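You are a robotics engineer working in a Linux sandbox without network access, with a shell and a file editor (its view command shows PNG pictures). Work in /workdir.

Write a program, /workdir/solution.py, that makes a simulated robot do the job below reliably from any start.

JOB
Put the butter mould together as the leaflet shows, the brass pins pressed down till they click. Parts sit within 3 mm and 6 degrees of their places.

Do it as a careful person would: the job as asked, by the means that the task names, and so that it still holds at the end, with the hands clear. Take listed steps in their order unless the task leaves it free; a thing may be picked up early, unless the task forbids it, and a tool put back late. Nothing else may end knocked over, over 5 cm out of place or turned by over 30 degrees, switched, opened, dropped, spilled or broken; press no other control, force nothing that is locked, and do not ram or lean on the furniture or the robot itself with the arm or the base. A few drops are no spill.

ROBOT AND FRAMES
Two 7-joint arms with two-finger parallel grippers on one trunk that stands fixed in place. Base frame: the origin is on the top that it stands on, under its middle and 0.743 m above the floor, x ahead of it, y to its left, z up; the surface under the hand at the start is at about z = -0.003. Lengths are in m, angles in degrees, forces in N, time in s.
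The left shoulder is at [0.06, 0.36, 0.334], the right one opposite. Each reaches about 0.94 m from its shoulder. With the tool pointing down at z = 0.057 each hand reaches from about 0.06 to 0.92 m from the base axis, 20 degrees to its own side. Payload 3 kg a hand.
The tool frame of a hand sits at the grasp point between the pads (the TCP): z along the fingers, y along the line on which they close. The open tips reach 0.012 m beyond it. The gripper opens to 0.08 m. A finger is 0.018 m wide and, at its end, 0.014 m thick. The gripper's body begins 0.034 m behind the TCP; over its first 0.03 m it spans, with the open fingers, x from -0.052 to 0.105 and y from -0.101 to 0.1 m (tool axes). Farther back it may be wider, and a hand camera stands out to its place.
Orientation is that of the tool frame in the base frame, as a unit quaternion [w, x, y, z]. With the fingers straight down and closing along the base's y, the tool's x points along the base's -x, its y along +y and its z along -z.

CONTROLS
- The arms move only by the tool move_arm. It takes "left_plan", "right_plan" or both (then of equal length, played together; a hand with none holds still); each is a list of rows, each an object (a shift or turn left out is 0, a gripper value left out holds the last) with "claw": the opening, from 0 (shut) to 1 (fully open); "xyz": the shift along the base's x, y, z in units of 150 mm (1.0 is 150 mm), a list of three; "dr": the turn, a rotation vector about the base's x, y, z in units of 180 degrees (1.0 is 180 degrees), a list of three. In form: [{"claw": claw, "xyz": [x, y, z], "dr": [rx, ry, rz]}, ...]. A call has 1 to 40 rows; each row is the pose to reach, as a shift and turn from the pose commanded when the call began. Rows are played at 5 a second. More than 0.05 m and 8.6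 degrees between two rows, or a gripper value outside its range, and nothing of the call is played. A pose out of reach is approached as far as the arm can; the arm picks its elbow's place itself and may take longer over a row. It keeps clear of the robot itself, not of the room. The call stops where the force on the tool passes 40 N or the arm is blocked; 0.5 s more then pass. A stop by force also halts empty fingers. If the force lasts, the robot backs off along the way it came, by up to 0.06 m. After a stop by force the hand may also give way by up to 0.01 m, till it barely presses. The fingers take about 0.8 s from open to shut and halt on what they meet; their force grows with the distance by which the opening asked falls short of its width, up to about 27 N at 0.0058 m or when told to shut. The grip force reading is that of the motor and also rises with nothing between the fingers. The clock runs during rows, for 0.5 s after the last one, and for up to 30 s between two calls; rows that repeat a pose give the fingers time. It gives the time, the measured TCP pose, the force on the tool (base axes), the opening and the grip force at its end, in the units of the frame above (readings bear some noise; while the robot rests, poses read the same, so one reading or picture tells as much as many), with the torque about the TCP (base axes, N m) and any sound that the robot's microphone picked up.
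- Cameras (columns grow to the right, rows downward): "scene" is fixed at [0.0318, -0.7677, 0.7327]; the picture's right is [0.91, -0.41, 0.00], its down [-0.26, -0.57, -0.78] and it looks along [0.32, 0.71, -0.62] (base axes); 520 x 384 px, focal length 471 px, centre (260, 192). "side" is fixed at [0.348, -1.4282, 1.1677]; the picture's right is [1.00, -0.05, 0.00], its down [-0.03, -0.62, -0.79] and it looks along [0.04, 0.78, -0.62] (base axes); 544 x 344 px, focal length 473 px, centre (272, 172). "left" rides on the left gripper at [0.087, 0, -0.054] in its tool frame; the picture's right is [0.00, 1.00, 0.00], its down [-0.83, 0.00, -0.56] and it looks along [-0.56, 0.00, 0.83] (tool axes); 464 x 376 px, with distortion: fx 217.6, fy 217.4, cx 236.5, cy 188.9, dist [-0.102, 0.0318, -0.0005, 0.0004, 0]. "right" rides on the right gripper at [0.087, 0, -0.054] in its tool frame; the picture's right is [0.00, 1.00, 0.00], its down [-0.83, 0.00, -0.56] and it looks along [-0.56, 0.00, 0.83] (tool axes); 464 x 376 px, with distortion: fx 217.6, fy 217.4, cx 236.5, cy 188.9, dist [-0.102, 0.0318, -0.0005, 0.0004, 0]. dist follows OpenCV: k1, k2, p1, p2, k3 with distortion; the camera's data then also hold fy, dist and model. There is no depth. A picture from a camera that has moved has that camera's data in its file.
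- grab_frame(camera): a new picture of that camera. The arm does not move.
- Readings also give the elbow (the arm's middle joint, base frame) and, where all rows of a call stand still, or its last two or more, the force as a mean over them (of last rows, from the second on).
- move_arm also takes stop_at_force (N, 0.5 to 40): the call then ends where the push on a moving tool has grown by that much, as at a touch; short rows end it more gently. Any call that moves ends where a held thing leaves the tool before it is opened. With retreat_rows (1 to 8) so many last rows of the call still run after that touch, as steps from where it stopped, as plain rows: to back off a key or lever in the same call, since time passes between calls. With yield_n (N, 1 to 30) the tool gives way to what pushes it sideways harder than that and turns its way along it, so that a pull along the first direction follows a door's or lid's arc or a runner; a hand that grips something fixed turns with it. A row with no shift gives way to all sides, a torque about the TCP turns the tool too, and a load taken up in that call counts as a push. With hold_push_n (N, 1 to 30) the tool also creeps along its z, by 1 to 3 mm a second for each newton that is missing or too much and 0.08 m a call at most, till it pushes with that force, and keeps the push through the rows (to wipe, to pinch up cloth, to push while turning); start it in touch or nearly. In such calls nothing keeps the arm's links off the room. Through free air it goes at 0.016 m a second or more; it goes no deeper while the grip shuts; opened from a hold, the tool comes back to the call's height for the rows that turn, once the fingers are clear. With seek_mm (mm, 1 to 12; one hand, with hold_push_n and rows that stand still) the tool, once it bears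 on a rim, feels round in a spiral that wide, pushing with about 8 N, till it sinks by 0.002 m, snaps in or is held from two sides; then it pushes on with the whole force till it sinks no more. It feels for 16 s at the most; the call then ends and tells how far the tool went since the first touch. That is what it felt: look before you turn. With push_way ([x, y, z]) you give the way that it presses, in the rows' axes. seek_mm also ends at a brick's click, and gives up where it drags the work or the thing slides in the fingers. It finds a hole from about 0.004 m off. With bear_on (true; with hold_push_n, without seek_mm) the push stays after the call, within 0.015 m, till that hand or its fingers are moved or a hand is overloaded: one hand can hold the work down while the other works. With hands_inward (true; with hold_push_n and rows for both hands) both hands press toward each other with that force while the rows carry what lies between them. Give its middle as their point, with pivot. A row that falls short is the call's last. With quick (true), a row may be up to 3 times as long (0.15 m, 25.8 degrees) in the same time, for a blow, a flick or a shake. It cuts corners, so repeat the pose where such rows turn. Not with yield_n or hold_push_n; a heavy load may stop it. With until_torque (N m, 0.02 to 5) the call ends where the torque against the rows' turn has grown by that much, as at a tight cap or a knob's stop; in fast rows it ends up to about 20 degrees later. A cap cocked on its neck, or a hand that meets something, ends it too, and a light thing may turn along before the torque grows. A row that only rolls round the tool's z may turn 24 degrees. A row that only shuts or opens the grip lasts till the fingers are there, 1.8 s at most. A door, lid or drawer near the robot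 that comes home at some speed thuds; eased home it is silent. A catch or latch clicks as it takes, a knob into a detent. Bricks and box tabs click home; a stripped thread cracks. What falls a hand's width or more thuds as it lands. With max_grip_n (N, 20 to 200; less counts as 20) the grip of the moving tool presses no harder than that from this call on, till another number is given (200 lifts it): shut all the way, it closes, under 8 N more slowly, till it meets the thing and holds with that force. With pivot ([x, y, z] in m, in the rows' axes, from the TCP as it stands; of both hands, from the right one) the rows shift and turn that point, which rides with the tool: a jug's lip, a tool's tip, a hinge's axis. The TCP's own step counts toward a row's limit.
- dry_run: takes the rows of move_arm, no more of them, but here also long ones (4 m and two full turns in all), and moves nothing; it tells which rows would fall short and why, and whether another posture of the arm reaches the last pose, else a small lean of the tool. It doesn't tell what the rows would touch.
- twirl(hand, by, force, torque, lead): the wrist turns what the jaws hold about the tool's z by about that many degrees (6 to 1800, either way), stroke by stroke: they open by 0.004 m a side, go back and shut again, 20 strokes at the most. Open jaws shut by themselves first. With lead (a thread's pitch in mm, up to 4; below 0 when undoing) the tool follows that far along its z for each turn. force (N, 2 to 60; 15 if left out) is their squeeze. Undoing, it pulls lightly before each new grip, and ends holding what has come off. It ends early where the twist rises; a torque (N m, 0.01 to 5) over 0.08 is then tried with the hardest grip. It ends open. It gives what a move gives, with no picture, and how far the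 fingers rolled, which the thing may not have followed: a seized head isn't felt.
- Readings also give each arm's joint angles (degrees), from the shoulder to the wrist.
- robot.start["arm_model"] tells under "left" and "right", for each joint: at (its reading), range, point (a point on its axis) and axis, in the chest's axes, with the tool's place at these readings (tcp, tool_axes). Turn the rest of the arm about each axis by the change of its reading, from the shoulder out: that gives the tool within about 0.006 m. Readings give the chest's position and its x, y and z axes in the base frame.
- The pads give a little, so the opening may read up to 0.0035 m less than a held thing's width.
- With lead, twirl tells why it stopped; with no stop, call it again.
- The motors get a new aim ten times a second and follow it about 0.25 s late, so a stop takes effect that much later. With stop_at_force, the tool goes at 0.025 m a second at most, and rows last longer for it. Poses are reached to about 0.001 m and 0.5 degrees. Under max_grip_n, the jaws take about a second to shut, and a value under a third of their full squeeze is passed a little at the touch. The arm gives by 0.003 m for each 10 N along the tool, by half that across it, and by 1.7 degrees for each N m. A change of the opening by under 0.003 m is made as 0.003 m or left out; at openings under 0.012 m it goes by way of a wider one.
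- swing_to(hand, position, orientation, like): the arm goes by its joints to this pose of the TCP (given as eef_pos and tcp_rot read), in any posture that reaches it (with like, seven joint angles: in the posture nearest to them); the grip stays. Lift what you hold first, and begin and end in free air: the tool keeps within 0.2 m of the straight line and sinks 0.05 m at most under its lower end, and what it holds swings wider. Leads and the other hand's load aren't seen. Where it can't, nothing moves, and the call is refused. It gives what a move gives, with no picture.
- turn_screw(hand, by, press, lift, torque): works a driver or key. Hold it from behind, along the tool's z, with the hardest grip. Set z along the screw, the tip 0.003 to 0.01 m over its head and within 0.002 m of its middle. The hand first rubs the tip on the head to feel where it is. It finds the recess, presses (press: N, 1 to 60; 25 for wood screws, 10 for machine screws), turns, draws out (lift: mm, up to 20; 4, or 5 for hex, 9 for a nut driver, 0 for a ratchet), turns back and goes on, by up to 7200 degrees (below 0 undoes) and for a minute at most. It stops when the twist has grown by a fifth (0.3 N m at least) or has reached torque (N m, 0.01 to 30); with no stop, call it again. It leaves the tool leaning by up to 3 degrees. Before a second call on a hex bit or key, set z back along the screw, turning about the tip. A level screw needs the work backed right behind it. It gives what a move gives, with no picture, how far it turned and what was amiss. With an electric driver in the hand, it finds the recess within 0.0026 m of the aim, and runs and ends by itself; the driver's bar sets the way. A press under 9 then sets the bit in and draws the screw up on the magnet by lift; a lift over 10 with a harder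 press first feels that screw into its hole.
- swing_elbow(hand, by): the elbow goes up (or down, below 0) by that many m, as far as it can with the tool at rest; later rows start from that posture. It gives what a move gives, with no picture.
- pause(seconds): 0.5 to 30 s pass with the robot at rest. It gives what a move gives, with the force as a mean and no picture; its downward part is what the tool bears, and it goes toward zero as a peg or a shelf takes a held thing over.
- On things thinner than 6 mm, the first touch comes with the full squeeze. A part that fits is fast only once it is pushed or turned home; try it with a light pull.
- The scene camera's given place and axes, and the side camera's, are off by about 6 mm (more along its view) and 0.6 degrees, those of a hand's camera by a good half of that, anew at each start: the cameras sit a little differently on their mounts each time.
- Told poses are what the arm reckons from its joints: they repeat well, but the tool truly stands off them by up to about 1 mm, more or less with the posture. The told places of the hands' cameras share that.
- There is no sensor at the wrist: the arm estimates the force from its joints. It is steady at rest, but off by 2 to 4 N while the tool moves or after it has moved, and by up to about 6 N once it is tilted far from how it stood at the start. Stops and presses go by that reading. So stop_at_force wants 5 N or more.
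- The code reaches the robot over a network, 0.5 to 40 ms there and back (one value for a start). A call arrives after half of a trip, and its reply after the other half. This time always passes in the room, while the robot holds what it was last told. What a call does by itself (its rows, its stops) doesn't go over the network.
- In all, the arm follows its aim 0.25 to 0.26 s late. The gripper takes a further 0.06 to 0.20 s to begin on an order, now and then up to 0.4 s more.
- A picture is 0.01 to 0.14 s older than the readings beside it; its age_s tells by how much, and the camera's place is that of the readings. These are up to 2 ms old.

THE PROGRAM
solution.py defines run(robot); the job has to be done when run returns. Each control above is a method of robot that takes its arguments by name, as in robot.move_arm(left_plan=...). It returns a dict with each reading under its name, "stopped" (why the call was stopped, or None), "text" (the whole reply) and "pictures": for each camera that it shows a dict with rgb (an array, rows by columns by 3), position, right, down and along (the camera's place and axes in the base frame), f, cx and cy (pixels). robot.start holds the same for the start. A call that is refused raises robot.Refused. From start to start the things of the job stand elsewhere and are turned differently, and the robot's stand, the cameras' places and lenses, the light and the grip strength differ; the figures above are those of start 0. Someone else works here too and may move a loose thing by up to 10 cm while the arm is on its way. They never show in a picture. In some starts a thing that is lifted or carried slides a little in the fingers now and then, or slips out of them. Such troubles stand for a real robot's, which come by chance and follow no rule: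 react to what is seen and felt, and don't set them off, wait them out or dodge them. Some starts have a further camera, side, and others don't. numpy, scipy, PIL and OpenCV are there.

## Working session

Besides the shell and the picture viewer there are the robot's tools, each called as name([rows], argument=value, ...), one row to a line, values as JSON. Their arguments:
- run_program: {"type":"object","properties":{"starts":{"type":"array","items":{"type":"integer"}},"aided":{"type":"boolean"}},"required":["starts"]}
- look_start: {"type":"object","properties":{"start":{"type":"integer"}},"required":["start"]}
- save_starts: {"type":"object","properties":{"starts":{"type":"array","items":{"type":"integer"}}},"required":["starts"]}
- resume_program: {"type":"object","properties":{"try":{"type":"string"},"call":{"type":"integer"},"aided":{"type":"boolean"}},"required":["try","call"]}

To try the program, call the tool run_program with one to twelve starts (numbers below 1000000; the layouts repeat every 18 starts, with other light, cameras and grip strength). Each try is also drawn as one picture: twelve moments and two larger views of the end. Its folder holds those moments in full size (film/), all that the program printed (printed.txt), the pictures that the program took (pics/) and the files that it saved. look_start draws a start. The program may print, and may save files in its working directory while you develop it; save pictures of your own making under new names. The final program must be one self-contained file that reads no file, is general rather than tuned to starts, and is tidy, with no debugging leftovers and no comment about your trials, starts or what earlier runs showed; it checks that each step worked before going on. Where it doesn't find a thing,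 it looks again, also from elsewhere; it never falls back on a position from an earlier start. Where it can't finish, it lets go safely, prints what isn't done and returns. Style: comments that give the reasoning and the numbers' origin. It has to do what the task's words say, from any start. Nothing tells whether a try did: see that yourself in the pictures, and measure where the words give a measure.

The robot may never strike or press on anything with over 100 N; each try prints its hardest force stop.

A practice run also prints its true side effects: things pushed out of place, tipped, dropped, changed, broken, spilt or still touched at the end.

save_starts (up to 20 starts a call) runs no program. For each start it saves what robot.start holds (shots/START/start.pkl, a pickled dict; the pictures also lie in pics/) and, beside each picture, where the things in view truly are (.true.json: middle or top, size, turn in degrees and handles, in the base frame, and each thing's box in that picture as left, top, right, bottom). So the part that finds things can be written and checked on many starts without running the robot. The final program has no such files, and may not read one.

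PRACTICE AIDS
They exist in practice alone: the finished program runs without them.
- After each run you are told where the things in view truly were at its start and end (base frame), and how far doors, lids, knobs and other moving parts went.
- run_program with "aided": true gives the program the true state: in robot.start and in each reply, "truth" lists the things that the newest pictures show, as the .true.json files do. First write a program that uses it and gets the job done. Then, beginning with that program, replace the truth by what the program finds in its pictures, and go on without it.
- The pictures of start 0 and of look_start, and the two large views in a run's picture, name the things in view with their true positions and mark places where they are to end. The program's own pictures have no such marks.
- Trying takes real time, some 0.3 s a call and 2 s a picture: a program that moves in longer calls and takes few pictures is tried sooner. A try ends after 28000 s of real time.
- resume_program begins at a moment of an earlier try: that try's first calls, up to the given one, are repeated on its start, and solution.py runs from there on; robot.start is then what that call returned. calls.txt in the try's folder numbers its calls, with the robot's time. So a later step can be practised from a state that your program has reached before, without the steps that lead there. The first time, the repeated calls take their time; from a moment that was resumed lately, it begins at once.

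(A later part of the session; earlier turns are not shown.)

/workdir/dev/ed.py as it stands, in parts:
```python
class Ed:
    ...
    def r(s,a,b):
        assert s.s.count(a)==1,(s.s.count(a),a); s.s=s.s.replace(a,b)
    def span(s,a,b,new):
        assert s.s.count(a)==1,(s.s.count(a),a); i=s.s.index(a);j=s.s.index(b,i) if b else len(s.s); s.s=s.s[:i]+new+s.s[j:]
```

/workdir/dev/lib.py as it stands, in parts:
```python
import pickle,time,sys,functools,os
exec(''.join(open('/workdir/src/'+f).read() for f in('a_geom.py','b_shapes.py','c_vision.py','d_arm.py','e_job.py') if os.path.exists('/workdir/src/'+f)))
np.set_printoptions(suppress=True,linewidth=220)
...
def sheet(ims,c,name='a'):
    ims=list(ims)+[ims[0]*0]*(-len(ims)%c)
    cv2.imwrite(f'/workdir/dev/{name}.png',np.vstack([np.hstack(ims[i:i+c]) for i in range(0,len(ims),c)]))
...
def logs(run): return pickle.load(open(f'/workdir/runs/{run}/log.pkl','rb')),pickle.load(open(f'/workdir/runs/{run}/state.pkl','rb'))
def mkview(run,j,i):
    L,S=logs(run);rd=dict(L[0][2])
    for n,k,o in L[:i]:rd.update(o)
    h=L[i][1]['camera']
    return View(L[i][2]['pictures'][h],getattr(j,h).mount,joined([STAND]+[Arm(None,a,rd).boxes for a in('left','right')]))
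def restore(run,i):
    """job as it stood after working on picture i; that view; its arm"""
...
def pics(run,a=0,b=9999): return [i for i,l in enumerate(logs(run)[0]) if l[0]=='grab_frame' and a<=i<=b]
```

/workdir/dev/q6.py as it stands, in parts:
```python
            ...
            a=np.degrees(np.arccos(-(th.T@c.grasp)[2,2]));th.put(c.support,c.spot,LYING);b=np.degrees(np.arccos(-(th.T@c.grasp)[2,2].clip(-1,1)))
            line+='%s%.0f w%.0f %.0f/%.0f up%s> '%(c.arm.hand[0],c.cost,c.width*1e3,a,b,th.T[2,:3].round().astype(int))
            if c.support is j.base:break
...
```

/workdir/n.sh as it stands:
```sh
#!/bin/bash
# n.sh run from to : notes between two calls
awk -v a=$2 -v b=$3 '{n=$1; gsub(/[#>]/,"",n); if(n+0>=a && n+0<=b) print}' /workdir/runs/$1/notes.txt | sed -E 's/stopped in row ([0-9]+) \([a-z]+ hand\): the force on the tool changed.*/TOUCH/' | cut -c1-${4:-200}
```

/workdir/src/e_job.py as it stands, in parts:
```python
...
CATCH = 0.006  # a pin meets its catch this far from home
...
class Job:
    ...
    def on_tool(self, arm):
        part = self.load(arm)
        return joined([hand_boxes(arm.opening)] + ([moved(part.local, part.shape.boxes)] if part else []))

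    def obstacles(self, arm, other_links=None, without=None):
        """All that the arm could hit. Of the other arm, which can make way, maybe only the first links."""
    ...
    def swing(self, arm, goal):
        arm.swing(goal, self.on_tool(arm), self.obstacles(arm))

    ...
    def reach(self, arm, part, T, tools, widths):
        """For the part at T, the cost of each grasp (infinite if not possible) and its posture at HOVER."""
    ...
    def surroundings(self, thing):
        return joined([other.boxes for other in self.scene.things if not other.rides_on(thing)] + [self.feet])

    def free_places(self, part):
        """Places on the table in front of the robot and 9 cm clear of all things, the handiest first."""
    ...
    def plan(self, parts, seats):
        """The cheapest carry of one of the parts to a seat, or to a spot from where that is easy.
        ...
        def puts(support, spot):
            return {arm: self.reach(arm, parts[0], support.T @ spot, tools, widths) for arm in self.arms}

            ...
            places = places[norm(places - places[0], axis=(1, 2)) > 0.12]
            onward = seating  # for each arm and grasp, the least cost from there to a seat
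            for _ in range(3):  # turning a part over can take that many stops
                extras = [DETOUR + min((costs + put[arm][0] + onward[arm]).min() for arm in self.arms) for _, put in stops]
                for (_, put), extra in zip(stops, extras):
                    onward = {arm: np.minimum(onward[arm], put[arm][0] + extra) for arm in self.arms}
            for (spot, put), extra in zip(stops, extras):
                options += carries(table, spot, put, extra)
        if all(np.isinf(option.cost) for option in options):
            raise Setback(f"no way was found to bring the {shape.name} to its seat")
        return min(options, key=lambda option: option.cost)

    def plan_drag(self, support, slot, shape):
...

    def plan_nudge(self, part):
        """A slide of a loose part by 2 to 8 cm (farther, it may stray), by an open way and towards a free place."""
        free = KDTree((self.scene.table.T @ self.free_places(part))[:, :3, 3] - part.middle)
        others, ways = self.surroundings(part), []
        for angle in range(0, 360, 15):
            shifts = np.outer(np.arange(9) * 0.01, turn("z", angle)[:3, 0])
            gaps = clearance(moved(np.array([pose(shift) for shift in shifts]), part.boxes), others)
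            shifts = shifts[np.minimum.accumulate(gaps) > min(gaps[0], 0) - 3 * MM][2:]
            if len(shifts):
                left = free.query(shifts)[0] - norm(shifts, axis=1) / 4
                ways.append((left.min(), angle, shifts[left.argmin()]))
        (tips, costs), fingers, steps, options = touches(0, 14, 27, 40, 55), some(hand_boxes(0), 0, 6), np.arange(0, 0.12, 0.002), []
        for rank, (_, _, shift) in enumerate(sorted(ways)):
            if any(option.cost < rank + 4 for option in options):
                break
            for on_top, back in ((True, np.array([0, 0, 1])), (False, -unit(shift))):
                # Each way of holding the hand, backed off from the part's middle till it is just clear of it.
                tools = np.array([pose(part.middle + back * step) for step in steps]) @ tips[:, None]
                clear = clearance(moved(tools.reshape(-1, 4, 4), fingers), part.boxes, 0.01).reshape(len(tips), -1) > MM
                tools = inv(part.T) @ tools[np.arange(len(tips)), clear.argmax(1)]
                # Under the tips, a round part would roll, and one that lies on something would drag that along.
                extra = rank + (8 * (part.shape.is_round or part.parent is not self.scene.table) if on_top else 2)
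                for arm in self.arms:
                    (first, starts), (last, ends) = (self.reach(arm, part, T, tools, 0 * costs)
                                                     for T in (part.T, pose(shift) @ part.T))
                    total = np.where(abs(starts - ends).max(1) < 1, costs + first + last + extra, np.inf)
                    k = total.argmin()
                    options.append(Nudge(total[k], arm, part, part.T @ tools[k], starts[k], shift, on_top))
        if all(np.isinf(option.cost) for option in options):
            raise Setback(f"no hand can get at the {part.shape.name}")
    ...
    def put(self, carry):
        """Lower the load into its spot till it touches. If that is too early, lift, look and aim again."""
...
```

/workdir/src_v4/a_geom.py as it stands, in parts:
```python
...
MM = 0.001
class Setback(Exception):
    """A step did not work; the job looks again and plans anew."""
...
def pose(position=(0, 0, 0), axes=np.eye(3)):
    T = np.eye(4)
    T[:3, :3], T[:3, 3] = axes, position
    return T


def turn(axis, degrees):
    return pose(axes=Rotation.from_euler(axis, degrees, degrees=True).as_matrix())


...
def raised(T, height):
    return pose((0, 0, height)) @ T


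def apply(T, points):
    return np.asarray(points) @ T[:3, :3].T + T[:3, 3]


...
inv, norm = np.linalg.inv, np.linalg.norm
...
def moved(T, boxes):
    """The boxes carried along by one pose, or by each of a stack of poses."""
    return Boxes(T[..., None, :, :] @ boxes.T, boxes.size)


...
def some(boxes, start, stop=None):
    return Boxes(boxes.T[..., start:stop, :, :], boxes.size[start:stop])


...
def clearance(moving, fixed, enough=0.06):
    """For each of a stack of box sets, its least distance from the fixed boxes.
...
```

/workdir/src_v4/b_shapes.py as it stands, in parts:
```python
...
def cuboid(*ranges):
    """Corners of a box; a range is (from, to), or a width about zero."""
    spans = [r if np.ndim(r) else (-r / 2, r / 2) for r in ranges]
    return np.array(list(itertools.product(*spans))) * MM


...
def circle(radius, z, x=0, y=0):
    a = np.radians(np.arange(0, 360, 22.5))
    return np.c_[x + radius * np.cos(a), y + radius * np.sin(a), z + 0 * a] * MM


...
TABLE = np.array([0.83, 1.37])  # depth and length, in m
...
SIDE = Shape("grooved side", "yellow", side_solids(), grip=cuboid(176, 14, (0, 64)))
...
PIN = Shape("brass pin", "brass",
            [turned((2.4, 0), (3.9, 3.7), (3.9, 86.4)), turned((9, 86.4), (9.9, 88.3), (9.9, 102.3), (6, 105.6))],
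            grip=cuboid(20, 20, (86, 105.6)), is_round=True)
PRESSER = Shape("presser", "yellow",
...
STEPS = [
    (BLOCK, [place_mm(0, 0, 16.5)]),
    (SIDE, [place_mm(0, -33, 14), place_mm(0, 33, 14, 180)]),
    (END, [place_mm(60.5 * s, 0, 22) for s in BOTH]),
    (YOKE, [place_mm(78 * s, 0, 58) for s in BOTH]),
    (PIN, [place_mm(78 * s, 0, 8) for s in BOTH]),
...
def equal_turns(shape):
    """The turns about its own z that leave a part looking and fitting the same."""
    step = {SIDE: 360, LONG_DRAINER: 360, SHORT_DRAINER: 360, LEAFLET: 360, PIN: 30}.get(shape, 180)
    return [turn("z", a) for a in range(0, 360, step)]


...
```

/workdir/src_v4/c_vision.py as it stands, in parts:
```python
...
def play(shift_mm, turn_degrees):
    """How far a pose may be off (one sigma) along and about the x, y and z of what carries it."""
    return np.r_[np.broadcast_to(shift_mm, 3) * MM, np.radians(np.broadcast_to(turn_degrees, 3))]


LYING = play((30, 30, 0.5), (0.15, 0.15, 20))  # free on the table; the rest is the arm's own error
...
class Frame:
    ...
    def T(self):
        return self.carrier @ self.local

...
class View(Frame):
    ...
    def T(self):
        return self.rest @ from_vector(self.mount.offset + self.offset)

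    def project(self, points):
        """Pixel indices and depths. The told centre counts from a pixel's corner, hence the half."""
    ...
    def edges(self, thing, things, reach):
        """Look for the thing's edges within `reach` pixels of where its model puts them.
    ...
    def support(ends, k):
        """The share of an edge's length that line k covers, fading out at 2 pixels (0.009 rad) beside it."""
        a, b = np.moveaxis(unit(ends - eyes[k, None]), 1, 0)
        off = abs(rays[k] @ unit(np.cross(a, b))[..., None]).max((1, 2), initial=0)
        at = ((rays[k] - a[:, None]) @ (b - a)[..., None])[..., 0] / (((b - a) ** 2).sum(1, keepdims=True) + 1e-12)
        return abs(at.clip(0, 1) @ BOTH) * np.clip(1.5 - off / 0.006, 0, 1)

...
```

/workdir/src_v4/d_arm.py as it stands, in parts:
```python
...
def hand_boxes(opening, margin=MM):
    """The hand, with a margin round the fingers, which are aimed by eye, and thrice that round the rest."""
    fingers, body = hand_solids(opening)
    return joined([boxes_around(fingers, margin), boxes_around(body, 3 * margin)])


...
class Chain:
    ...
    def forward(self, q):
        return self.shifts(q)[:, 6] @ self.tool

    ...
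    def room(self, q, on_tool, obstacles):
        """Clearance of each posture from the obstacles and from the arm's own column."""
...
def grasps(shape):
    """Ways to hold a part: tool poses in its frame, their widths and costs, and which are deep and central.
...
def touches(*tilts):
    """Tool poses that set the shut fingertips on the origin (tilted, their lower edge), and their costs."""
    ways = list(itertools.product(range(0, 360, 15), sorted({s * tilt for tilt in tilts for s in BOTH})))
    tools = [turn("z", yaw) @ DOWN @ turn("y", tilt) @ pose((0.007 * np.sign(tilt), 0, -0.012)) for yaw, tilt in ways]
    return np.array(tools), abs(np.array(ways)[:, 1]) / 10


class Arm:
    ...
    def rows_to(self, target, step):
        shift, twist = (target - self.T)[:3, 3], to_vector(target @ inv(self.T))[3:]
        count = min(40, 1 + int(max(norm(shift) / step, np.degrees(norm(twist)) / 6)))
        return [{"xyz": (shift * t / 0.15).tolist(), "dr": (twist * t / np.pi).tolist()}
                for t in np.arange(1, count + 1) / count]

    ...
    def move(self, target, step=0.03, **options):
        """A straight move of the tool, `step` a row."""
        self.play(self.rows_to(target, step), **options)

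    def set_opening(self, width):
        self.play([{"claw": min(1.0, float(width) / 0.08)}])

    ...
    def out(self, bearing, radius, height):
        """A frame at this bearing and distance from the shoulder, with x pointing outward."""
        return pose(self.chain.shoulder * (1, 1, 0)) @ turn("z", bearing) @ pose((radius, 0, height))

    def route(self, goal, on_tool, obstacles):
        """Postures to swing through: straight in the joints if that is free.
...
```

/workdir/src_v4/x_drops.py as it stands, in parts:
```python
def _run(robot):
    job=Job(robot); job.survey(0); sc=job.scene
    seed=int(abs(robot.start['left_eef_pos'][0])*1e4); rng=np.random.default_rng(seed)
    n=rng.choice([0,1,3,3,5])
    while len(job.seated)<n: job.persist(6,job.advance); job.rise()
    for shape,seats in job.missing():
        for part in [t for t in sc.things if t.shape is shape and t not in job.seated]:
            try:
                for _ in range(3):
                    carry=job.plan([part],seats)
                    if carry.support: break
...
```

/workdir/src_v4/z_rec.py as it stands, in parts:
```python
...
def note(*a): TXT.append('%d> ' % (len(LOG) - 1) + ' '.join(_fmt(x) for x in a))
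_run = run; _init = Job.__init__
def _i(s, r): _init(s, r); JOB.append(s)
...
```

```bash
cd /workdir/dev && cat > r1.py <<'EOF'
from lib import *
run='019_start1';j,v,a=restore(run,pics(run)[-1]);sc=j.scene
for t in sc.things:t.home=t.local
pin=[t for t in sc.things if t.shape is PIN and t.T[2,2]<.5][0]
tools,w,costs,plain=grasps(PIN)
ang=np.degrees(np.arccos(-tools[:,2,2].clip(-1,1))).round()
for a in j.arms:
    c=j.reach(a,pin,pin.T,tools,w)[0];print(a.hand,'take',[(k,ang[k],round(c[k],1)) for k in np.flatnonzero(np.isfinite(c))])
    for s in dict(STEPS)[PIN]:
        c=np.min([j.reach(a,pin,j.base.T@s@E,tools,w)[0] for E in equal_turns(PIN)],0)
        print(' seat',{x:round(c[ang==x].min(),1) for x in np.unique(ang) if np.isfinite(c[ang==x].min())})
print((sc.table.T@j.free_places(pin))[:,:2,3].round(2)[:30].tolist())
EOF
python r1.py; cat > r2.py <<'EOF'
from lib import *
import glob
for run in sorted(glob.glob('/workdir/runs/01[5-9]_*')):
    run=run.split('/')[-1]
    try:L,S=logs(run)
    except: continue
    if run[:3]=='018':continue
    j,_,_=restore(run,max(k for k in S if L[k][0]=='grab_frame'));rd=dict(L[0][2]);out=[]
    for n,k,o in L:
        if n=='swing_to' and 'refused' not in o:
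            h=k['hand']
            if rd[h+'_grasp_force']>10 and rd[h+'_gripper_width']>.005:
                q=np.radians(np.linspace(rd[h+'_joint angles'],o[h+'_joint angles'],20));p=getattr(j,h).chain.forward(q)[:,:3,3]
                t=apply(inv(j.scene.table.T),p);out.append('%.0f/%.0f'%(p[:,2].max()*100,100*(TABLE/2-abs(t[:,:2])).min()))
        rd.update(o)
    print(run,*out);logs.cache_clear()
EOF
python r2.py
```

```text
left take []
 seat {np.float64(0.0): np.float64(0.0), np.float64(14.0): np.float64(0.0), np.float64(27.0): np.float64(0.0), np.float64(40.0): np.float64(0.0), np.float64(55.0): np.float64(0.0)}
 seat {np.float64(0.0): np.float64(0.0), np.float64(14.0): np.float64(0.1), np.float64(27.0): np.float64(0.2), np.float64(40.0): np.float64(0.8), np.float64(55.0): np.float64(0.5)}
right take [(np.int64(572), np.float64(50.0), np.float64(0.6)), (np.int64(574), np.float64(35.0), np.float64(0.9))]
 seat {np.float64(0.0): np.float64(0.1), np.float64(14.0): np.float64(0.2), np.float64(27.0): np.float64(0.3), np.float64(40.0): np.float64(0.2), np.float64(55.0): np.float64(0.0)}
 seat {np.float64(27.0): np.float64(2.6), np.float64(40.0): np.float64(0.5), np.float64(55.0): np.float64(0.3)}
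[[0.54, -0.34], [0.57, -0.33], [0.35, -0.38], [0.37, -0.41], [0.53, -0.39], [0.55, -0.37], [0.41, -0.42], [0.5, -0.4], [0.58, -0.35], [0.34, 0.41], [0.48, -0.42], [0.61, -0.34], [0.34, -0.42], [0.45, -0.43], [0.38, -0.44], [0.43, -0.45], [0.36, -0.45], [0.54, -0.41], [0.52, -0.43], [0.57, -0.4], [0.49, -0.44], [0.4, -0.46], [0.6, -0.38], [0.47, -0.46], [0.62, -0.37], [0.33, -0.47], [0.37, -0.48], [0.44, -0.47], [0.65, -0.35], [0.41, -0.49]]
015_start10 16/32 19/36 18/32 18/31 19/32 39/20 55/13 55/13 39/20 39/20 55/13 55/13 39/20 39/20 55/13 55/13 39/20 39/20 55/13 55/13 39/20 39/20 55/13 55/13 39/20 39/20 55/13 55/13 39/20 19/32
015_start13 15/31 18/30
015_start14 16/27 19/29 19/26 20/25 21/32 24/22 21/33 21/22 22/31 26/34 24/20 23/20 22/27
015_start15 15/35 18/33 18/35 28/22 55/20 55/24 20/25 19/27 19/32 21/24 21/41 24/25 23/26 23/26 45/14 45/18 33/20 45/18 45/18 33/20 45/18 45/18 33/20 45/18 45/18 33/20 45/18
015_start2 15/35 18/37
015_start23 15/35 18/35 18/34 18/35 18/30 18/29 20/27 21/25 23/26 22/40 25/27 22/31
015_start3 15/29 18/32 18/27 18/32 18/30
015_start9 36/36 36/28 19/28 19/27 19/34 19/21 21/30 21/20 31/26 31/35 23/20 22/28
016_start15
017_start10 15/32 19/36 18/32 18/31 19/32 19/26 18/31 21/20 18/21 21/29 21/24 24/29 24/24 22/28
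017_start13 15/31 18/30 18/31 18/30 19/34 18/25 20/25 18/33
017_start14 16/27 19/29 21/32 18/24 19/22 22/33 22/22 22/31 25/34 25/20 22/28
017_start15 15/34 18/33 18/35 20/28 19/27 21/24 21/41 23/33 24/25 22/28
017_start25 15/28 19/31 19/23 18/30 25/34 18/25 16/30
017_start3 15/29 18/32 18/27 18/30 18/26 18/26 20/34 21/25 23/30 26/25 22/29
019_start0 15/29 19/29 19/29 23/28 19/23 21/35 17/18 21/21 23/27 22/21 30/39 30/29
019_start1 16/25 19/37 19/37 20/30 19/21 19/25 36/33 21/36 21/29 26/20 21/39
019_start13 15/31 18/30 18/31 18/30 19/24 20/25 21/23 33/31 33/38 58/34 23/22 22/29
019_start25 15/29 18/31 19/23 18/29 18/33 21/29 21/22 25/17 23/29 30/24 30/24
```

```bash
cd /workdir/dev && cat > /tmp/e1.py <<'EOF'
from ed import Ed
with Ed('b_shapes.py') as e:
    e.r('''            grip=cuboid(20, 20, (86, 105.6)), is_round=True)''','''            grip=cuboid(20, 20, (86, 112)), is_round=True)  # a little high, to keep the fingers off the yoke''')
with Ed('e_job.py') as e:
    e.r('''            return {arm: self.reach(arm, parts[0], support.T @ spot, tools, widths) for arm in self.arms}''',
'''            T = raised(support.T @ spot, CATCH * (shape is PIN and support is self.base))
            return {arm: self.reach(arm, parts[0], T, tools, widths) for arm in self.arms}''')
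    e.r('''        if all(np.isinf(option.cost) for option in options):
            raise Setback(f"no way was found to bring the {shape.name} to its seat")
        return min(options, key=lambda option: option.cost)
''','''        if any(np.isfinite(option.cost) for option in options):
            return min(options, key=lambda option: option.cost)
        if parts[0].parent is table:
            return self.plan_nudge(parts[0])
        raise Setback(f"no way was found to bring the {shape.name} to its seat")
''')
    e.span('    def plan_nudge(self, part):', '            for on_top, back in', '''    def plan_nudge(self, part):
        """A slide of a loose part by 2 to 8 cm (farther, it may stray): to where it can be gripped, or towards room."""
        free = KDTree((self.scene.table.T @ self.free_places(part))[:, :3, 3] - part.middle)
        others, (tools, widths, costs, _), ways = self.surroundings(part), grasps(part.shape), []
        for angle in range(0, 360, 15):
            shifts = np.outer(np.arange(9) * 0.01, turn("z", angle)[:3, 0])
            gaps = clearance(moved(np.array([pose(shift) for shift in shifts]), part.boxes), others)
            count = np.sum(np.minimum.accumulate(gaps) > min(gaps[0], 0) - 3 * MM)
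            if count > 2:
                k = 2 + (gaps + norm(shifts, axis=1) / 4)[2:count].argmax()
                takes = [costs + self.reach(arm, part, pose(shifts[k]) @ part.T, tools, widths)[0] for arm in self.arms]
                ways.append((min(np.min(takes), 8) + 30 * (free.query(shifts[k])[0] - gaps[k]), angle, shifts[k]))
        tips, costs = touches(0, 14, 27, 40, 55)
        fingers, steps, options = some(hand_boxes(0), 0, 6), np.arange(0, 0.12, 0.002), []
        for worth, _, shift in sorted(ways):
            if any(option.cost < worth + 3 for option in options):
                break
''')
    e.r('extra = rank + (8','extra = worth + (8')
EOF
PYTHONPATH=. python /tmp/e1.py
cat > r1.py <<'EOF'
from lib import *
run='019_start1'
for i in [417,438,455,537]:
    j,v,a=restore(run,i);sc=j.scene
    for t in sc.things:t.home=t.local
    th=[t for t in sc.things if t.shape is PIN and t.T[2,2]<.5][0];line='';t0=time.time()
    for _ in range(5):
        c=j.plan([th],dict(STEPS)[PIN])
        if isinstance(c,Nudge):
            line+='N%s%.0f%s %s t%.0f> '%(c.arm.hand[0],c.cost,'top' if c.on_top else 'beh',c.shift.round(2),np.degrees(np.arccos(-c.tool[2,2].clip(-1,1))));th.put(sc.table,inv(sc.table.T)@pose(c.shift)@th.T,LYING);continue
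        a=np.degrees(np.arccos(-(th.T@c.grasp)[2,2]));th.put(c.support,c.spot,LYING);b=np.degrees(np.arccos(-(th.T@c.grasp)[2,2].clip(-1,1)))
        line+='%s%.0f w%.0f %.0f/%.0f up%s> '%(c.arm.hand[0],c.cost,c.width*1e3,a,b,th.T[2,:3].round().astype(int))
        if c.support is j.base:break
    print(i,line,time.time()-t0)
EOF
python r1.py
cat > ../src/x_slips.py <<'EOF'
def _run(robot):
    rng=np.random.default_rng(int(abs(robot.start['left_eef_pos'][0])*1e4)+SEED); done=set(); put=Job.put
    def slipping(job,carry):
        arm,part=carry.arm,carry.part
        if part not in done and rng.random()<CHANCE.get(part.shape,0):
            done.add(part)
            if rng.random()<.2:
                arm.move(pose((*rng.normal(0,.002,2),-rng.uniform(0,.07)))@arm.T); rows=[{'claw':1}]
            else:
                other=job.other(arm)
                q0=arm.joints; q1=arm.route(carry.end,job.on_tool(arm),job.obstacles(arm))[0]; f=rng.uniform(0.1,1)
                d=norm(np.diff(arm.chain.forward([q0,q1])[:,:3,3],axis=0)); f0=max(0,f-.1/d)
                job.swing(arm,q0+f0*(q1-q0))
                rows=arm.rows_to(pose((arm.chain.forward(q0+f*(q1-q0))[0]-arm.T)[:3,3])@arm.T,.049)
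                rows=[{**r,'claw':min(1,arm.opening/.08+.4)} if k>=len(rows)-2 else r for k,r in enumerate(rows)]
            arm.play(rows); arm.set_opening(0); note('DROP',part)
            raise Setback('dev drop')
        done.add(part)
        return put(job,carry)
    Job.put=slipping
    _real(robot)
EOF
sed -i 's/^_run = run; _init/_real = _run = run; _init/' ../src/z_rec.py
cd .. && ./build.sh dev "$(cat src/x_slips.py; echo 'SEED=0;CHANCE={BLOCK:.5,SIDE:.4,END:.4,YOKE:.4,PIN:.5,PRESSER:.7}')"
```

```text
417 Nr15beh [ 0.02 -0.08  0.  ] t0> Nl14beh [ 0.03 -0.04  0.  ] t0> Nl13beh [ 0.01 -0.01  0.  ] t0> Nr12beh [ 0.06 -0.06  0.  ] t0> Nr1beh [ 0.02 -0.08  0.  ] t0>  11.245513677597046
438 Nr15beh [ 0.06 -0.06  0.  ] t14> Nl11beh [ 0.04 -0.07  0.  ] t0> Nr1beh [ 0.02 -0.08  0.  ] t0> r2 w20 23/63 up[0 0 1]>  19.854454278945923
455 Nl8beh [-0.05  0.    0.  ] t0> r7 w20 4/4 up[1 0 0]> l2 w20 23/63 up[0 0 1]>  24.784666299819946
537 r2 w20 23/63 up[0 0 1]>  11.495121240615845
1924 ../solution.py
```

run_program(starts=[2,6,8,9], aided=true)

```text
start 2: the program crashed; ended at 733 s after 480 calls; force stops 0; side effects: none; picture: runs/020_start2/film.png
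truly, at the start (base frame, m): butter mould base middle [0.38, -0.051, 0.003], turned -139.0 degrees; carved print block middle [0.292, -0.275, 0.003], turned -103.0 degrees; grooved side middle [0.358, 0.171, 0.032], turned 6.0 degrees; end piece middle [0.351, 0.348, 0.036], turned -91.0 degrees; wooden yoke middle [0.45, -0.507, 0.01], turned -48.0 degrees; grooved side middle [0.365, 0.105, 0.032], turned 6.0 degrees; end piece middle [0.35, 0.292, 0.036], turned -91.0 degrees; wooden yoke middle [0.514, -0.253, 0.01], turned 92.0 degrees; butter presser middle [0.401, -0.305, 0.032], turned -87.0 degrees; brass pin middle [0.441, 0.347, 0.051], turned -91.0 degrees; brass pin middle [0.44, 0.291, 0.051], turned -91.0 degrees; leaflet middle [0.612, 0.041, 0.125], turned -85.0 degrees; short drainer middle [0.391, 0.32, 0.007], turned -91.0 degrees; long drainer middle [0.362, 0.138, 0.002], turned -84.0 degrees
truly, at the end (base frame, m): butter mould base middle [0.381, -0.05, 0.003], turned -139.0 degrees; carved print block middle [0.381, -0.05, 0.02], turned -139.0 degrees; grooved side middle [0.403, -0.075, 0.038], turned 41.0 degrees; end piece middle [0.427, -0.01, 0.042], turned -139.0 degrees; wooden yoke middle [0.323, -0.102, 0.068], turned -139.0 degrees; grooved side middle [0.36, -0.025, 0.038], turned -139.0 degrees; end piece middle [0.336, -0.089, 0.042], turned 41.0 degrees; wooden yoke middle [0.439, 0.0, 0.069], turned 48.0 degrees; butter presser middle [0.401, -0.305, 0.032], turned -87.0 degrees; brass pin middle [0.42, 0.041, 0.067], turned -119.0 degrees; brass pin middle [0.44, 0.001, 0.054], turned 12.0 degrees; long drainer middle [0.362, 0.138, 0.002], turned -84.0 degrees; leaflet middle [0.612, 0.041, 0.125], turned -85.0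 degrees; short drainer middle [0.391, 0.32, 0.007], turned -91.0 degrees
the fingers.
Setback: the yoke slipped out of the fingers.
Setback: the brass pin slipped out of the fingers.
cpu 103 calls 481 pics 81
Traceback (most recent call last):
  File "solution.py", line 1898, in run
    try: _run(_Rec(robot))
         ~~~~^^^^^^^^^^^^^
  File "solution.py", line 1923, in _run
    _real(robot)
    ~~~~~^^^^^^^
  File "solution.py", line 1846, in run
    job.assemble()
    ~~~~~~~~~~~~^^
  File "solution.py", line 1808, in assemble
    self.persist(6, self.advance)
    ~~~~~~~~~~~~^^^^^^^^^^^^^^^^^
  File "solution.py", line 1784, in persist
    return step(*arguments)
  File "solution.py", line 1756, in advance
    self.seek(thing, centre)
    ~~~~~~~~~^^^^^^^^^^^^^^^
  File "solution.py", line 1402, in seek
    scene.locate(thing, views + self.overview(), scene.table.T[:3, 3], TABLE[1] / 2)
    ~~~~~~~~~~~~^^^^^^^^^^^^^^^^^^^^^^^^^^^^^^^^^^^^^^^^^^^^^^^^^^^^^^^^^^^^^^^^^^^^
  File "solution.py", line 785, in locate
    for T, freedom in self.guesses(thing, others, views, centre, radius):
                      ~~~~~~~~~~~~^^^^^^^^^^^^^^^^^^^^^^^^^^^^^^^^^^^^^^
  File "solution.py", line 777, in guesses
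    yield from ((T, ASTRAY) for T in pin_poses(views, centre, radius, 8, free))
  File "solution.py", line 777, in <genexpr>
    yield from ((T, ASTRAY) for T in pin_poses(views, centre, radius, 8, free))
                                     ~~~~~~~~~^^^^^^^^^^^^^^^^^^^^^^^^^^^^^^^^
  File "solution.py", line 604, in pin_poses
    scores = yellowness(grid)
  File "solution.py", line 599, in yellowness
    total = sum(view.layer(image, points) for view, image in zip(views, images))
  File "solution.py", line 599, in <genexpr>
    total = sum(view.layer(image, points) for view, image in zip(views, images))
                ~~~~~~~~~~^^^^^^^^^^^^^^^
  File "solution.py", line 521, in layer
    return sample(image, self.project(points)[0])
  File "solution.py", line 396, in sample
    return cv2.remap(image, pixels.astype(np.float32), None, how)
           ~~~~~~~~~^^^^^^^^^^^^^^^^^^^^^^^^^^^^^^^^^^^^^^^^^^^^^
cv2.error: OpenCV(4.12.0) /io/opencv/modules/imgproc/src/imgwarp.cpp:1713: error: (-215:Assertion failed) dst.cols < SHRT_MAX && dst.rows < SHRT_MAX && src.cols < SHRT_MAX && src.rows < SHRT_MAX in function 'remap'

start 6: the program ran to its end; ended at 1691 s after 1090 calls; force stops 0; side effects: none; picture: runs/020_start6/film.png
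truly, at the start (base frame, m): butter mould base middle [0.233, -0.232, 0.004], turned 7.0 degrees; carved print block middle [0.283, -0.395, 0.003], turned -165.0 degrees; grooved side middle [0.353, 0.048, 0.033], turned -3.0 degrees; end piece middle [0.181, 0.18, 0.037], turned -83.0 degrees; wooden yoke middle [0.481, -0.243, 0.011], turned 136.0 degrees; grooved side middle [0.35, -0.018, 0.033], turned -3.0 degrees; end piece middle [0.188, 0.125, 0.037], turned -83.0 degrees; wooden yoke middle [0.404, -0.485, 0.011], turned 95.0 degrees; butter presser middle [0.398, -0.11, 0.033], turned 20.0 degrees; brass pin middle [0.27, 0.191, 0.051], turned -83.0 degrees; brass pin middle [0.277, 0.136, 0.051], turned -83.0 degrees; long drainer middle [0.351, 0.015, 0.003], turned -93.0 degrees; leaflet middle [0.64, -0.189, 0.125], turned -77.0 degrees; short drainer middle [0.224, 0.157, 0.008], turned -83.0 degrees
truly, at the end (base frame, m): butter mould base middle [0.231, -0.232, 0.004], turned 6.0 degrees; carved print block middle [0.231, -0.232, 0.02], turned -174.0 degrees; grooved side middle [0.235, -0.264, 0.039], turned 6.0 degrees; end piece middle [0.291, -0.225, 0.043], turned -173.0 degrees; wooden yoke middle [0.309, -0.222, 0.069], turned -173.0 degrees; grooved side middle [0.227, -0.199, 0.039], turned -174.0 degrees; end piece middle [0.171, -0.239, 0.043], turned 6.0 degrees; wooden yoke middle [0.153, -0.24, 0.069], turned -174.0 degrees; butter presser middle [0.231, -0.231, 0.071], turned 7.0 degrees; brass pin middle [0.154, -0.24, 0.053], turned 8.0 degrees; brass pin middle [0.35, -0.215, 0.015], turned -87.0 degrees
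Setback: the print block slipped out of the fingers.
Setback: the grooved side slipped out of the fingers.
Setback: things near the grooved side have been moved.
Setback: the end piece slipped out of the fingers.
Setback: the yoke slipped out of the fingers.
Setback: the brass pin slipped out of the fingers.
Setback: the right arm did not get the brass pin into its place.
Setback: the right arm did not get the brass pin into its place.
Setback: the right arm did not get the brass pin into its place.
Setback: the right arm did not get the brass pin into its place.
Setback: the right arm did not get the brass pin into its place.
Setback: the left arm did not get through.
Setback: the presser slipped out of the fingers.
The butter mould is put together.
cpu 352 calls 1091 pics 178

start 8: the program ran to its end; ended at 2031 s after 1439 calls; force stops 0; side effects: none; picture: runs/020_start8/film.png
truly, at the start (base frame, m): butter mould base middle [0.294, -0.203, 0.002], turned -146.0 degrees; carved print block middle [0.345, -0.345, 0.002], turned -61.0 degrees; grooved side middle [0.19, 0.024, 0.031], turned 26.0 degrees; end piece middle [0.112, 0.181, 0.035], turned -54.0 degrees; wooden yoke middle [0.509, -0.236, 0.009], turned -130.0 degrees; grooved side middle [0.219, -0.035, 0.031], turned 26.0 degrees; end piece middle [0.145, 0.135, 0.035], turned -54.0 degrees; wooden yoke middle [0.642, -0.39, 0.009], turned 11.0 degrees; butter presser middle [0.399, -0.062, 0.031], turned -79.0 degrees; brass pin middle [0.184, 0.234, 0.05], turned -54.0 degrees; brass pin middle [0.218, 0.189, 0.05], turned -54.0 degrees; leaflet middle [0.532, 0.068, 0.124], turned -57.0 degrees; long drainer middle [0.204, -0.005, 0.001], turned -64.0 degrees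; short drainer middle [0.161, 0.182, 0.006], turned -54.0 degrees
truly, at the end (base frame, m): butter mould base middle [0.329, -0.224, 0.002], turned -125.0 degrees; carved print block middle [0.328, -0.224, 0.019], turned -125.0 degrees; grooved side middle [0.359, -0.245, 0.038], turned -125.0 degrees; end piece middle [0.139, 0.142, 0.035], turned -40.0 degrees; wooden yoke middle [0.509, -0.236, 0.009], turned -130.0 degrees; grooved side middle [0.297, -0.203, 0.038], turned 55.0 degrees; end piece middle [0.363, -0.175, 0.045], turned 55.0 degrees; wooden yoke middle [0.642, -0.39, 0.009], turned 11.0 degrees; butter presser middle [0.399, -0.062, 0.031], turned -79.0 degrees; brass pin middle [0.195, 0.21, 0.05], turned -39.0 degrees; brass pin middle [0.239, 0.174, 0.05], turned -39.0 degrees
Setback: the grooved side slipped out of the fingers.
Setback: the grooved side slipped out of the fingers.
Not done: grooved side, end piece, yoke, brass pin, presser.
cpu 534 calls 1440 pics 246

start 9: the program ran to its end; ended at 1581 s after 963 calls; force stops 0; side effects: none; picture: runs/020_start9/film.png
truly, at the start (base frame, m): butter mould base middle [0.191, -0.177, 0.009], turned -176.0 degrees; carved print block middle [0.287, -0.383, 0.009], turned -146.0 degrees; grooved side middle [0.285, 0.028, 0.038], turned 6.0 degrees; end piece middle [0.354, 0.177, 0.042], turned -72.0 degrees; wooden yoke middle [0.448, -0.414, 0.016], turned 39.0 degrees; grooved side middle [0.292, -0.038, 0.038], turned 6.0 degrees; end piece middle [0.371, 0.124, 0.042], turned -72.0 degrees; wooden yoke middle [0.386, -0.558, 0.016], turned 179.0 degrees; butter presser middle [0.436, -0.274, 0.038], turned -17.0 degrees; brass pin middle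 [0.439, 0.205, 0.057], turned -72.0 degrees; brass pin middle [0.457, 0.152, 0.057], turned -72.0 degrees; leaflet middle [0.649, -0.207, 0.131], turned -90.0 degrees; short drainer middle [0.401, 0.163, 0.013], turned -72.0 degrees; long drainer middle [0.288, -0.005, 0.008], turned -84.0 degrees
truly, at the end (base frame, m): butter mould base middle [0.19, -0.177, 0.009], turned -176.0 degrees; carved print block middle [0.19, -0.177, 0.026], turned -176.0 degrees; grooved side middle [0.187, -0.145, 0.044], turned -175.0 degrees; end piece middle [0.25, -0.173, 0.048], turned 4.0 degrees; wooden yoke middle [0.268, -0.171, 0.074], turned -175.0 degrees; grooved side middle [0.193, -0.21, 0.044], turned 4.0 degrees; end piece middle [0.13, -0.182, 0.048], turned -176.0 degrees; wooden yoke middle [0.114, -0.184, 0.074], turned 5.0 degrees; butter presser middle [0.19, -0.177, 0.076], turned -176.0 degrees; brass pin middle [0.387, -0.061, 0.006], turned -177.0 degrees; brass pin middle [0.113, -0.184, 0.06], turned 35.0 degrees
Setback: the print block slipped out of the fingers.
Setback: the grooved side slipped out of the fingers.
Setback: the end piece slipped out of the fingers.
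Setback: the yoke slipped out of the fingers.
Setback: the brass pin slipped out of the fingers.
Setback: the right arm did not get the brass pin into its place.
Setback: the right arm did not get the brass pin into its place.
Setback: the brass pin is not where it was.
Setback: the presser slipped out of the fingers.
The butter mould is put together.
cpu 328 calls 964 pics 164
```

```bash
cd /workdir && cat > k.sh <<'EOF'
#!/bin/bash
# k.sh run from to : key notes
./n.sh $1 ${2:-0} ${3:-99999} 400 | grep -E "plan|SETB|locate|stays|knock|DROP|slid|short |press $4" | sed -E 's/ off\[[^]]*\]//; s/\[0 0 1\]$//' | cut -c1-150
EOF
chmod +x k.sh; ./k.sh 020_start2 43; echo; ./k.sh 020_start8 43 480
```

```text
69> short 0.24 1 <print err[-0.2 0.1 -0.3 -0.3 0]>
74> plan right <grooved err[0.1 0.1 0.7 -0.4 0]> 0.01 Carry 0.01 -1.00 -1.00 seat [0 -0.033 0.014] 
102> short -0.81 1 <grooved err[0.4 -0.2 0 -0.3 0]>
107> plan left <grooved err[-0.2 0.1 0.4 -0.4 0]> 0.01 Carry 0.01 -1.00 -1.00 seat [0 0.033 0.014] 
125> DROP <grooved err[-0.8 0.6 65.9 -0.2 0]>
125> SETBACK dev drop
136> stays <grooved err[0.5 -0 0.2 -0.2 0]> 0.83
137> plan left <grooved err[0.5 -0 0.2 -0.2 0]> 0.01 Carry 0.01 -1.00 -1.00 seat [0 0.033 0.014] 
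163> short -0.67 1 <grooved err[0.1 0.2 -0.4 -0.3 0]>
168> plan right <end err[0.2 0.9 0.5 0.3 0]> 0.01 Carry 0.01 -1.00 -1.00 seat [0.06 0 0.022] 
174> track <short err[-0.5 -0.1 0.5 0.3 0]> 0.86 349
178> track <short err[-0.4 -0.2 1 0.2 0]> 0.86 382
194> short -0.16 1 <end err[0.1 -0.3 0.6 -0.1 0]>
199> plan right <end err[0.4 0.4 0.8 0.2 0]> 0.03 Carry 0.01 -1.00 -1.00 seat [-0.06 0 0.022] 
203> track <short err[-0.5 -0 0.8 0.3 0]> 0.86 307
207> track <short err[-0.2 -0.1 0.6 0.2 0]> 0.87 347
223> short -0.27 1 <end err[-0.2 0.8 0.6 -0.4 0]>
228> plan left <yoke err[-0.4 0.1 0.6 -0.5 0]> 0.00 Carry 0.02 -1.00 -1.00 seat [0.078 0 0.058] 
254> short -0.37 1 <yoke err[-0.2 0.4 0.1 -0.2 0]>
259> plan right <yoke err[0.1 -0.4 0.6 -0.3 0]> 0.01 Carry 0.02 -1.00 -1.00 seat [-0.078 0 0.058] 
277> DROP <yoke err[-7.1 70.2 154.5 26.1 90]>
277> SETBACK dev drop
288> stays <yoke err[-21 -116.4 9.8 36.2 90]> 0.00
288> locate <yoke err[0.3 1 0.5 -1.9 90]> 0.85 [0.11 0.27 0.44 0.85]
289> plan right <yoke err[0.3 1 0.5 -1.9 90]> 13.30 Carry 0.02 -0.97 -0.24 TABLE [-0.129 0.078 0.052] [0 -1 0]
315> short -0.50 1 <yoke err[-0.3 0.8 0.1 -0.6 90]>
319> plan right <yoke err[-0.2 0.3 0.6 -0.5 90]> 6.68 Carry 0.02 -1.00 -1.00 TABLE [-0.171 0.078 0.052] [0 -1 0]
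344> short -0.45 1 <yoke err[-0.3 0.1 -0.9 -0.5 90]>
347> plan right <yoke err[-0.9 0.9 0.6 -0.5 90]> 1.68 Carry 0.02 -0.24 -0.97 seat [-0.078 0 0.058] 
371> short -0.31 1 <yoke err[0.4 1 0.5 0.2 0]>
376> plan left <brass err[0.5 0.2 0.4 0.2 0]> 0.00 Carry 0.02 -1.00 -1.00 seat [0.078 0 0.008] 
381> track <short err[-0.9 0.2 0.2 0.3 0]> 0.77 195
385> track <short err[-0.8 -0 0 0.2 0]> 0.74 276
401> short 5.05 1 <brass err[0.9 -0.2 0.1 -1 1]>
418> press left True 1.35 [-0 0 -0.118 0 0 0.262]
421> plan left <brass err[-0.3 0.3 -0.4 0.2 0]> 0.00 Carry 0.02 -1.00 -1.00 seat [-0.078 0 0.008] 
425> track <short err[-0.2 0 0.5 0.3 0]> 0.83 191
429> track <short err[-0.6 -0.1 0.4 0.3 0]> 0.81 237
438> DROP <brass err[-30.8 -59.1 114.1 -0.2 12]>
438> SETBACK dev drop
446> stays <brass err[20.6 306.6 -15.8 -1.8 12]> 0.00
446> locate <brass err[-16.8 -52.2 60.2 -11.8 12]> 0.43 [0.01 0.33 0.39 0.43]
466> stays <brass err[20.8 306.9 -15.9 -1.9 12]> 0.00
466> locate <brass err[-0.7 1.1 -8.1 -12 12]> 0.40 [0.09 0.1 0.12 0.4]

45> discover <short err[0.6 0.2 0.3 0.5 0]> 0.77 [0.45 0.77 0.07 0.45 0.25 0.74 0.32 0.32]
45> calibrated [0 0 -7.8 0 -0 0] [1.92 -4.08 -1.43 0.17 -0.18 -0.29] [3.87 -0.4 -1.02 0.11 0 -0] <base err[0.5 -0.1 0.9 -0.2 0]> <long off[-1 1.6 -0.2
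45> plan left <print err[0.6 -0.2 1.2 -0.2 0]> 0.00 Carry 0.05 -1.00 -1.00 seat [0 0 0.017] 
72> short 0.47 1 <print err[0.1 0.3 -0.1 -0.2 0]>
77> plan left <grooved err[0.5 -0.1 1 -0.4 0]> 0.01 Carry 0.01 -1.00 -1.00 seat [0 -0.033 0.014] 
94> DROP <grooved err[1.9 1 145.1 -0.6 62]>
94> SETBACK dev drop
101> stays <grooved err[-13 36.8 20.1 -1.2 62]> 0.08
101> locate <grooved err[0.5 1.6 -13.2 -0.4 62]> 0.78 [0.22 0.22 0.51 0.78]
102> plan left <grooved err[0.5 1.6 -13.2 -0.4 62]> 13.67 Nudge [-0.057 -0.057 0] True -0.97
114> stays <grooved err[43.8 50.3 0.8 -0.1 90]> 0.00
114> locate <grooved err[-22.5 -10.9 1.6 179.4 90]> 0.47 [0.13 0.19 0.45 0.47]
126> stays <grooved err[40.2 49.3 0.8 0.2 90]> 0.01
126> locate <grooved err[0.9 0.3 1.5 179.4 90]> 0.62 [0.62 0.62 0.62 0.62]
127> plan left <grooved err[0.9 0.3 1.5 179.4 90]> 20.20 Carry 0.06 -0.97 -0.97 TABLE [0.058 -0.194 0.007] [0 -1 0]
151> short -0.50 1 <grooved err[0.2 1.1 0.9 179.8 90]>
154> plan right <grooved err[0.6 2 1.2 180 90]> 10.48 Carry 0.06 -1.00 0.00 TABLE [0.014 -0.238 0.088] [-1 0 0]
181> short -0.78 1 <grooved err[0.4 0.6 0.4 138.7 90]>
184> plan right <grooved err[0.4 1 1.2 54.6 90]> 4.54 Carry 0.01 -0.24 -0.97 seat [0 0.033 0.014] 
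231> short -0.73 1 <grooved err[-0.5 0 -0.6 179.6 180]>
236> plan left <grooved err[0.8 -0.3 1.3 0.5 0]> 0.23 Carry 0.01 -1.00 -1.00 seat [0 -0.033 0.014] 
255> DROP <grooved err[40 10.1 148.2 7.7 0]>
255> SETBACK dev drop
261> stays <grooved err[-9.8 132.8 8.7 7.5 0]> 0.07
261> locate <grooved err[0.6 -0.4 0.6 179.9 0]> 0.77 [0.23 0.26 0.76 0.77]
262> plan left <grooved err[0.6 -0.4 0.6 179.9 0]> 0.00 Carry 0.01 -1.00 -1.00 seat [0 -0.033 0.014] 
288> short -1.02 1 <grooved err[1 0.9 -0.1 179.9 0]>
293> plan right <end err[1.8 0.3 0.9 0.4 0]> 0.93 Drag 0.01 -1.00 -1.00 TABLE [0.072 0.305 0] 
300> track <short err[0.1 -0.9 0.5 0.4 0]> 0.87 364
304> track <short err[0.3 -0.6 0.7 0.4 0]> 0.83 413
313> track <short err[-0.3 0.2 1.3 -0.5 0]> 0.76 388
314> plan right <end err[-1 -0.4 1.3 1.6 0]> 0.88 Carry 0.01 -1.00 -1.00 seat [0.06 0 0.022] 
318> track <short err[-0.1 -0.3 1 -0.4 0]> 0.82 355
322> track <short err[-0.2 -0 1.3 -0.3 0]> 0.81 393
338> short 56.52 1 <end err[0.5 -0.2 1.1 -0 0]>
344> short 55.96 2 <end err[-0.3 -0.2 0.9 -0.1 1]>
350> short 56.12 3 <end err[0.6 -0.1 0.7 0 0]>
356> short 54.49 4 <end err[0.6 -0.7 0.2 0.4 1]>
362> short 56.07 5 <end err[0 -0.1 0.6 -0.1 1]>
368> short 5.89 6 <end err[0.2 -0.6 0.6 -0.1 1]>
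381> stays <grooved err[3.8 -3.8 0.1 -179.7 168]> 0.16
381> locate <grooved err[10.2 -10.3 -13.7 -1.8 12]> 0.46 [0.19 0.23 0.41 0.46]
393> stays <grooved err[4.8 -5.7 0.2 179.7 168]> 0.28
393> locate <grooved err[0.8 0.6 0.6 179.9 168]> 0.78 [0.77 0.77 0.78 0.78]
393> knocked <grooved err[-3.8 6.7 0.2 179.9 12]> 0.26 494
399> stays <grooved err[-4 6.4 0.2 179.8 12]> 0.33
399> locate <grooved err[-9.5 -16.3 -13.8 -0.3 12]> 0.33 [0.13 0.14 0.29 0.33]
411> stays <grooved err[-3.8 6.4 0 179.7 12]> 0.21
411> locate <grooved err[0.8 0.8 1 -0.2 12]> 0.74 [0.73 0.74 0.74 0.74]
411> plan left <end err[1.8 -2.6 -4.7 -0.2 1]> 0.00 Drag 0.01 -1.00 -1.00 TABLE [-0.015 -0.09 -0.008] [-0 -0 1]
429> plan left <end err[1.6 -2.1 -6.2 -4.9 1]> 0.00 Drag 0.01 -1.00 -1.00 TABLE [-0.02 -0.068 -0.008] [-0 -0 1]
447> plan left <end err[2.6 -1 -6.1 1.8 0]> 0.01 Drag 0.01 -1.00 -1.00 TABLE [-0.015 -0.09 -0.008] [-0 -0 1]
465> plan left <end err[2.4 -0.7 -6.3 -1.6 1]> 0.00 Drag 0.01 -1.00 -1.00 TABLE [-0.02 -0.068 -0.008] [-0 -0 1]
```

```bash
cd /workdir/dev && cat >> lib.py <<'EOF'
def crop(v,th,k=3,size=300,sc=None):
    u=v.project(apply(th.T,th.shape.corners))[0];c=(u.min(0)+u.max(0))/2;h=min(max(np.ptp(u,axis=0).max()/2+8,40),230);k=size/2/h
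    im=cv2.warpAffine(v.image[:,:,::-1].clip(0,255).astype(np.uint8),np.array([[k,0,size/2-k*c[0]],[0,k,size/2-k*c[1]]]),(size,size),flags=cv2.INTER_CUBIC)
    if sc:
        e=v.edges(th,sc.things,2)
        for p,r,w in zip(v.project(e.points)[0],e.misses,e.weights*e.colours):cv2.circle(im,tuple(np.round(((p-c)*k+size/2)*16).astype(int)),14,(0,255,0) if abs(r)<1 and w>.15 else(0,0,255),-1,cv2.LINE_AA,4)
    return im
def label(im,s): cv2.putText(im,str(s),(3,16),0,.5,(0,255,255),1);return im
EOF
cat > r3.py <<'EOF'
from lib import *
run='020_start8';ims=[]
for st,a,b in((126,108,126),(261,256,272),(184,182,196)):
    st=max(k for k in logs(run)[1] if k<=st) if st!=184 else pics(run,184)[0]
    j,v,arm=restore(run,st);th=[t for t in j.scene.things if t.shape is SIDE and t.parent is j.scene.table][0]
    for i in pics(run,a,b):ims.append(label(crop(mkview(run,j,i),th),i))
sheet(ims,4)
EOF
python r3.py
```

```text
(no output)
```

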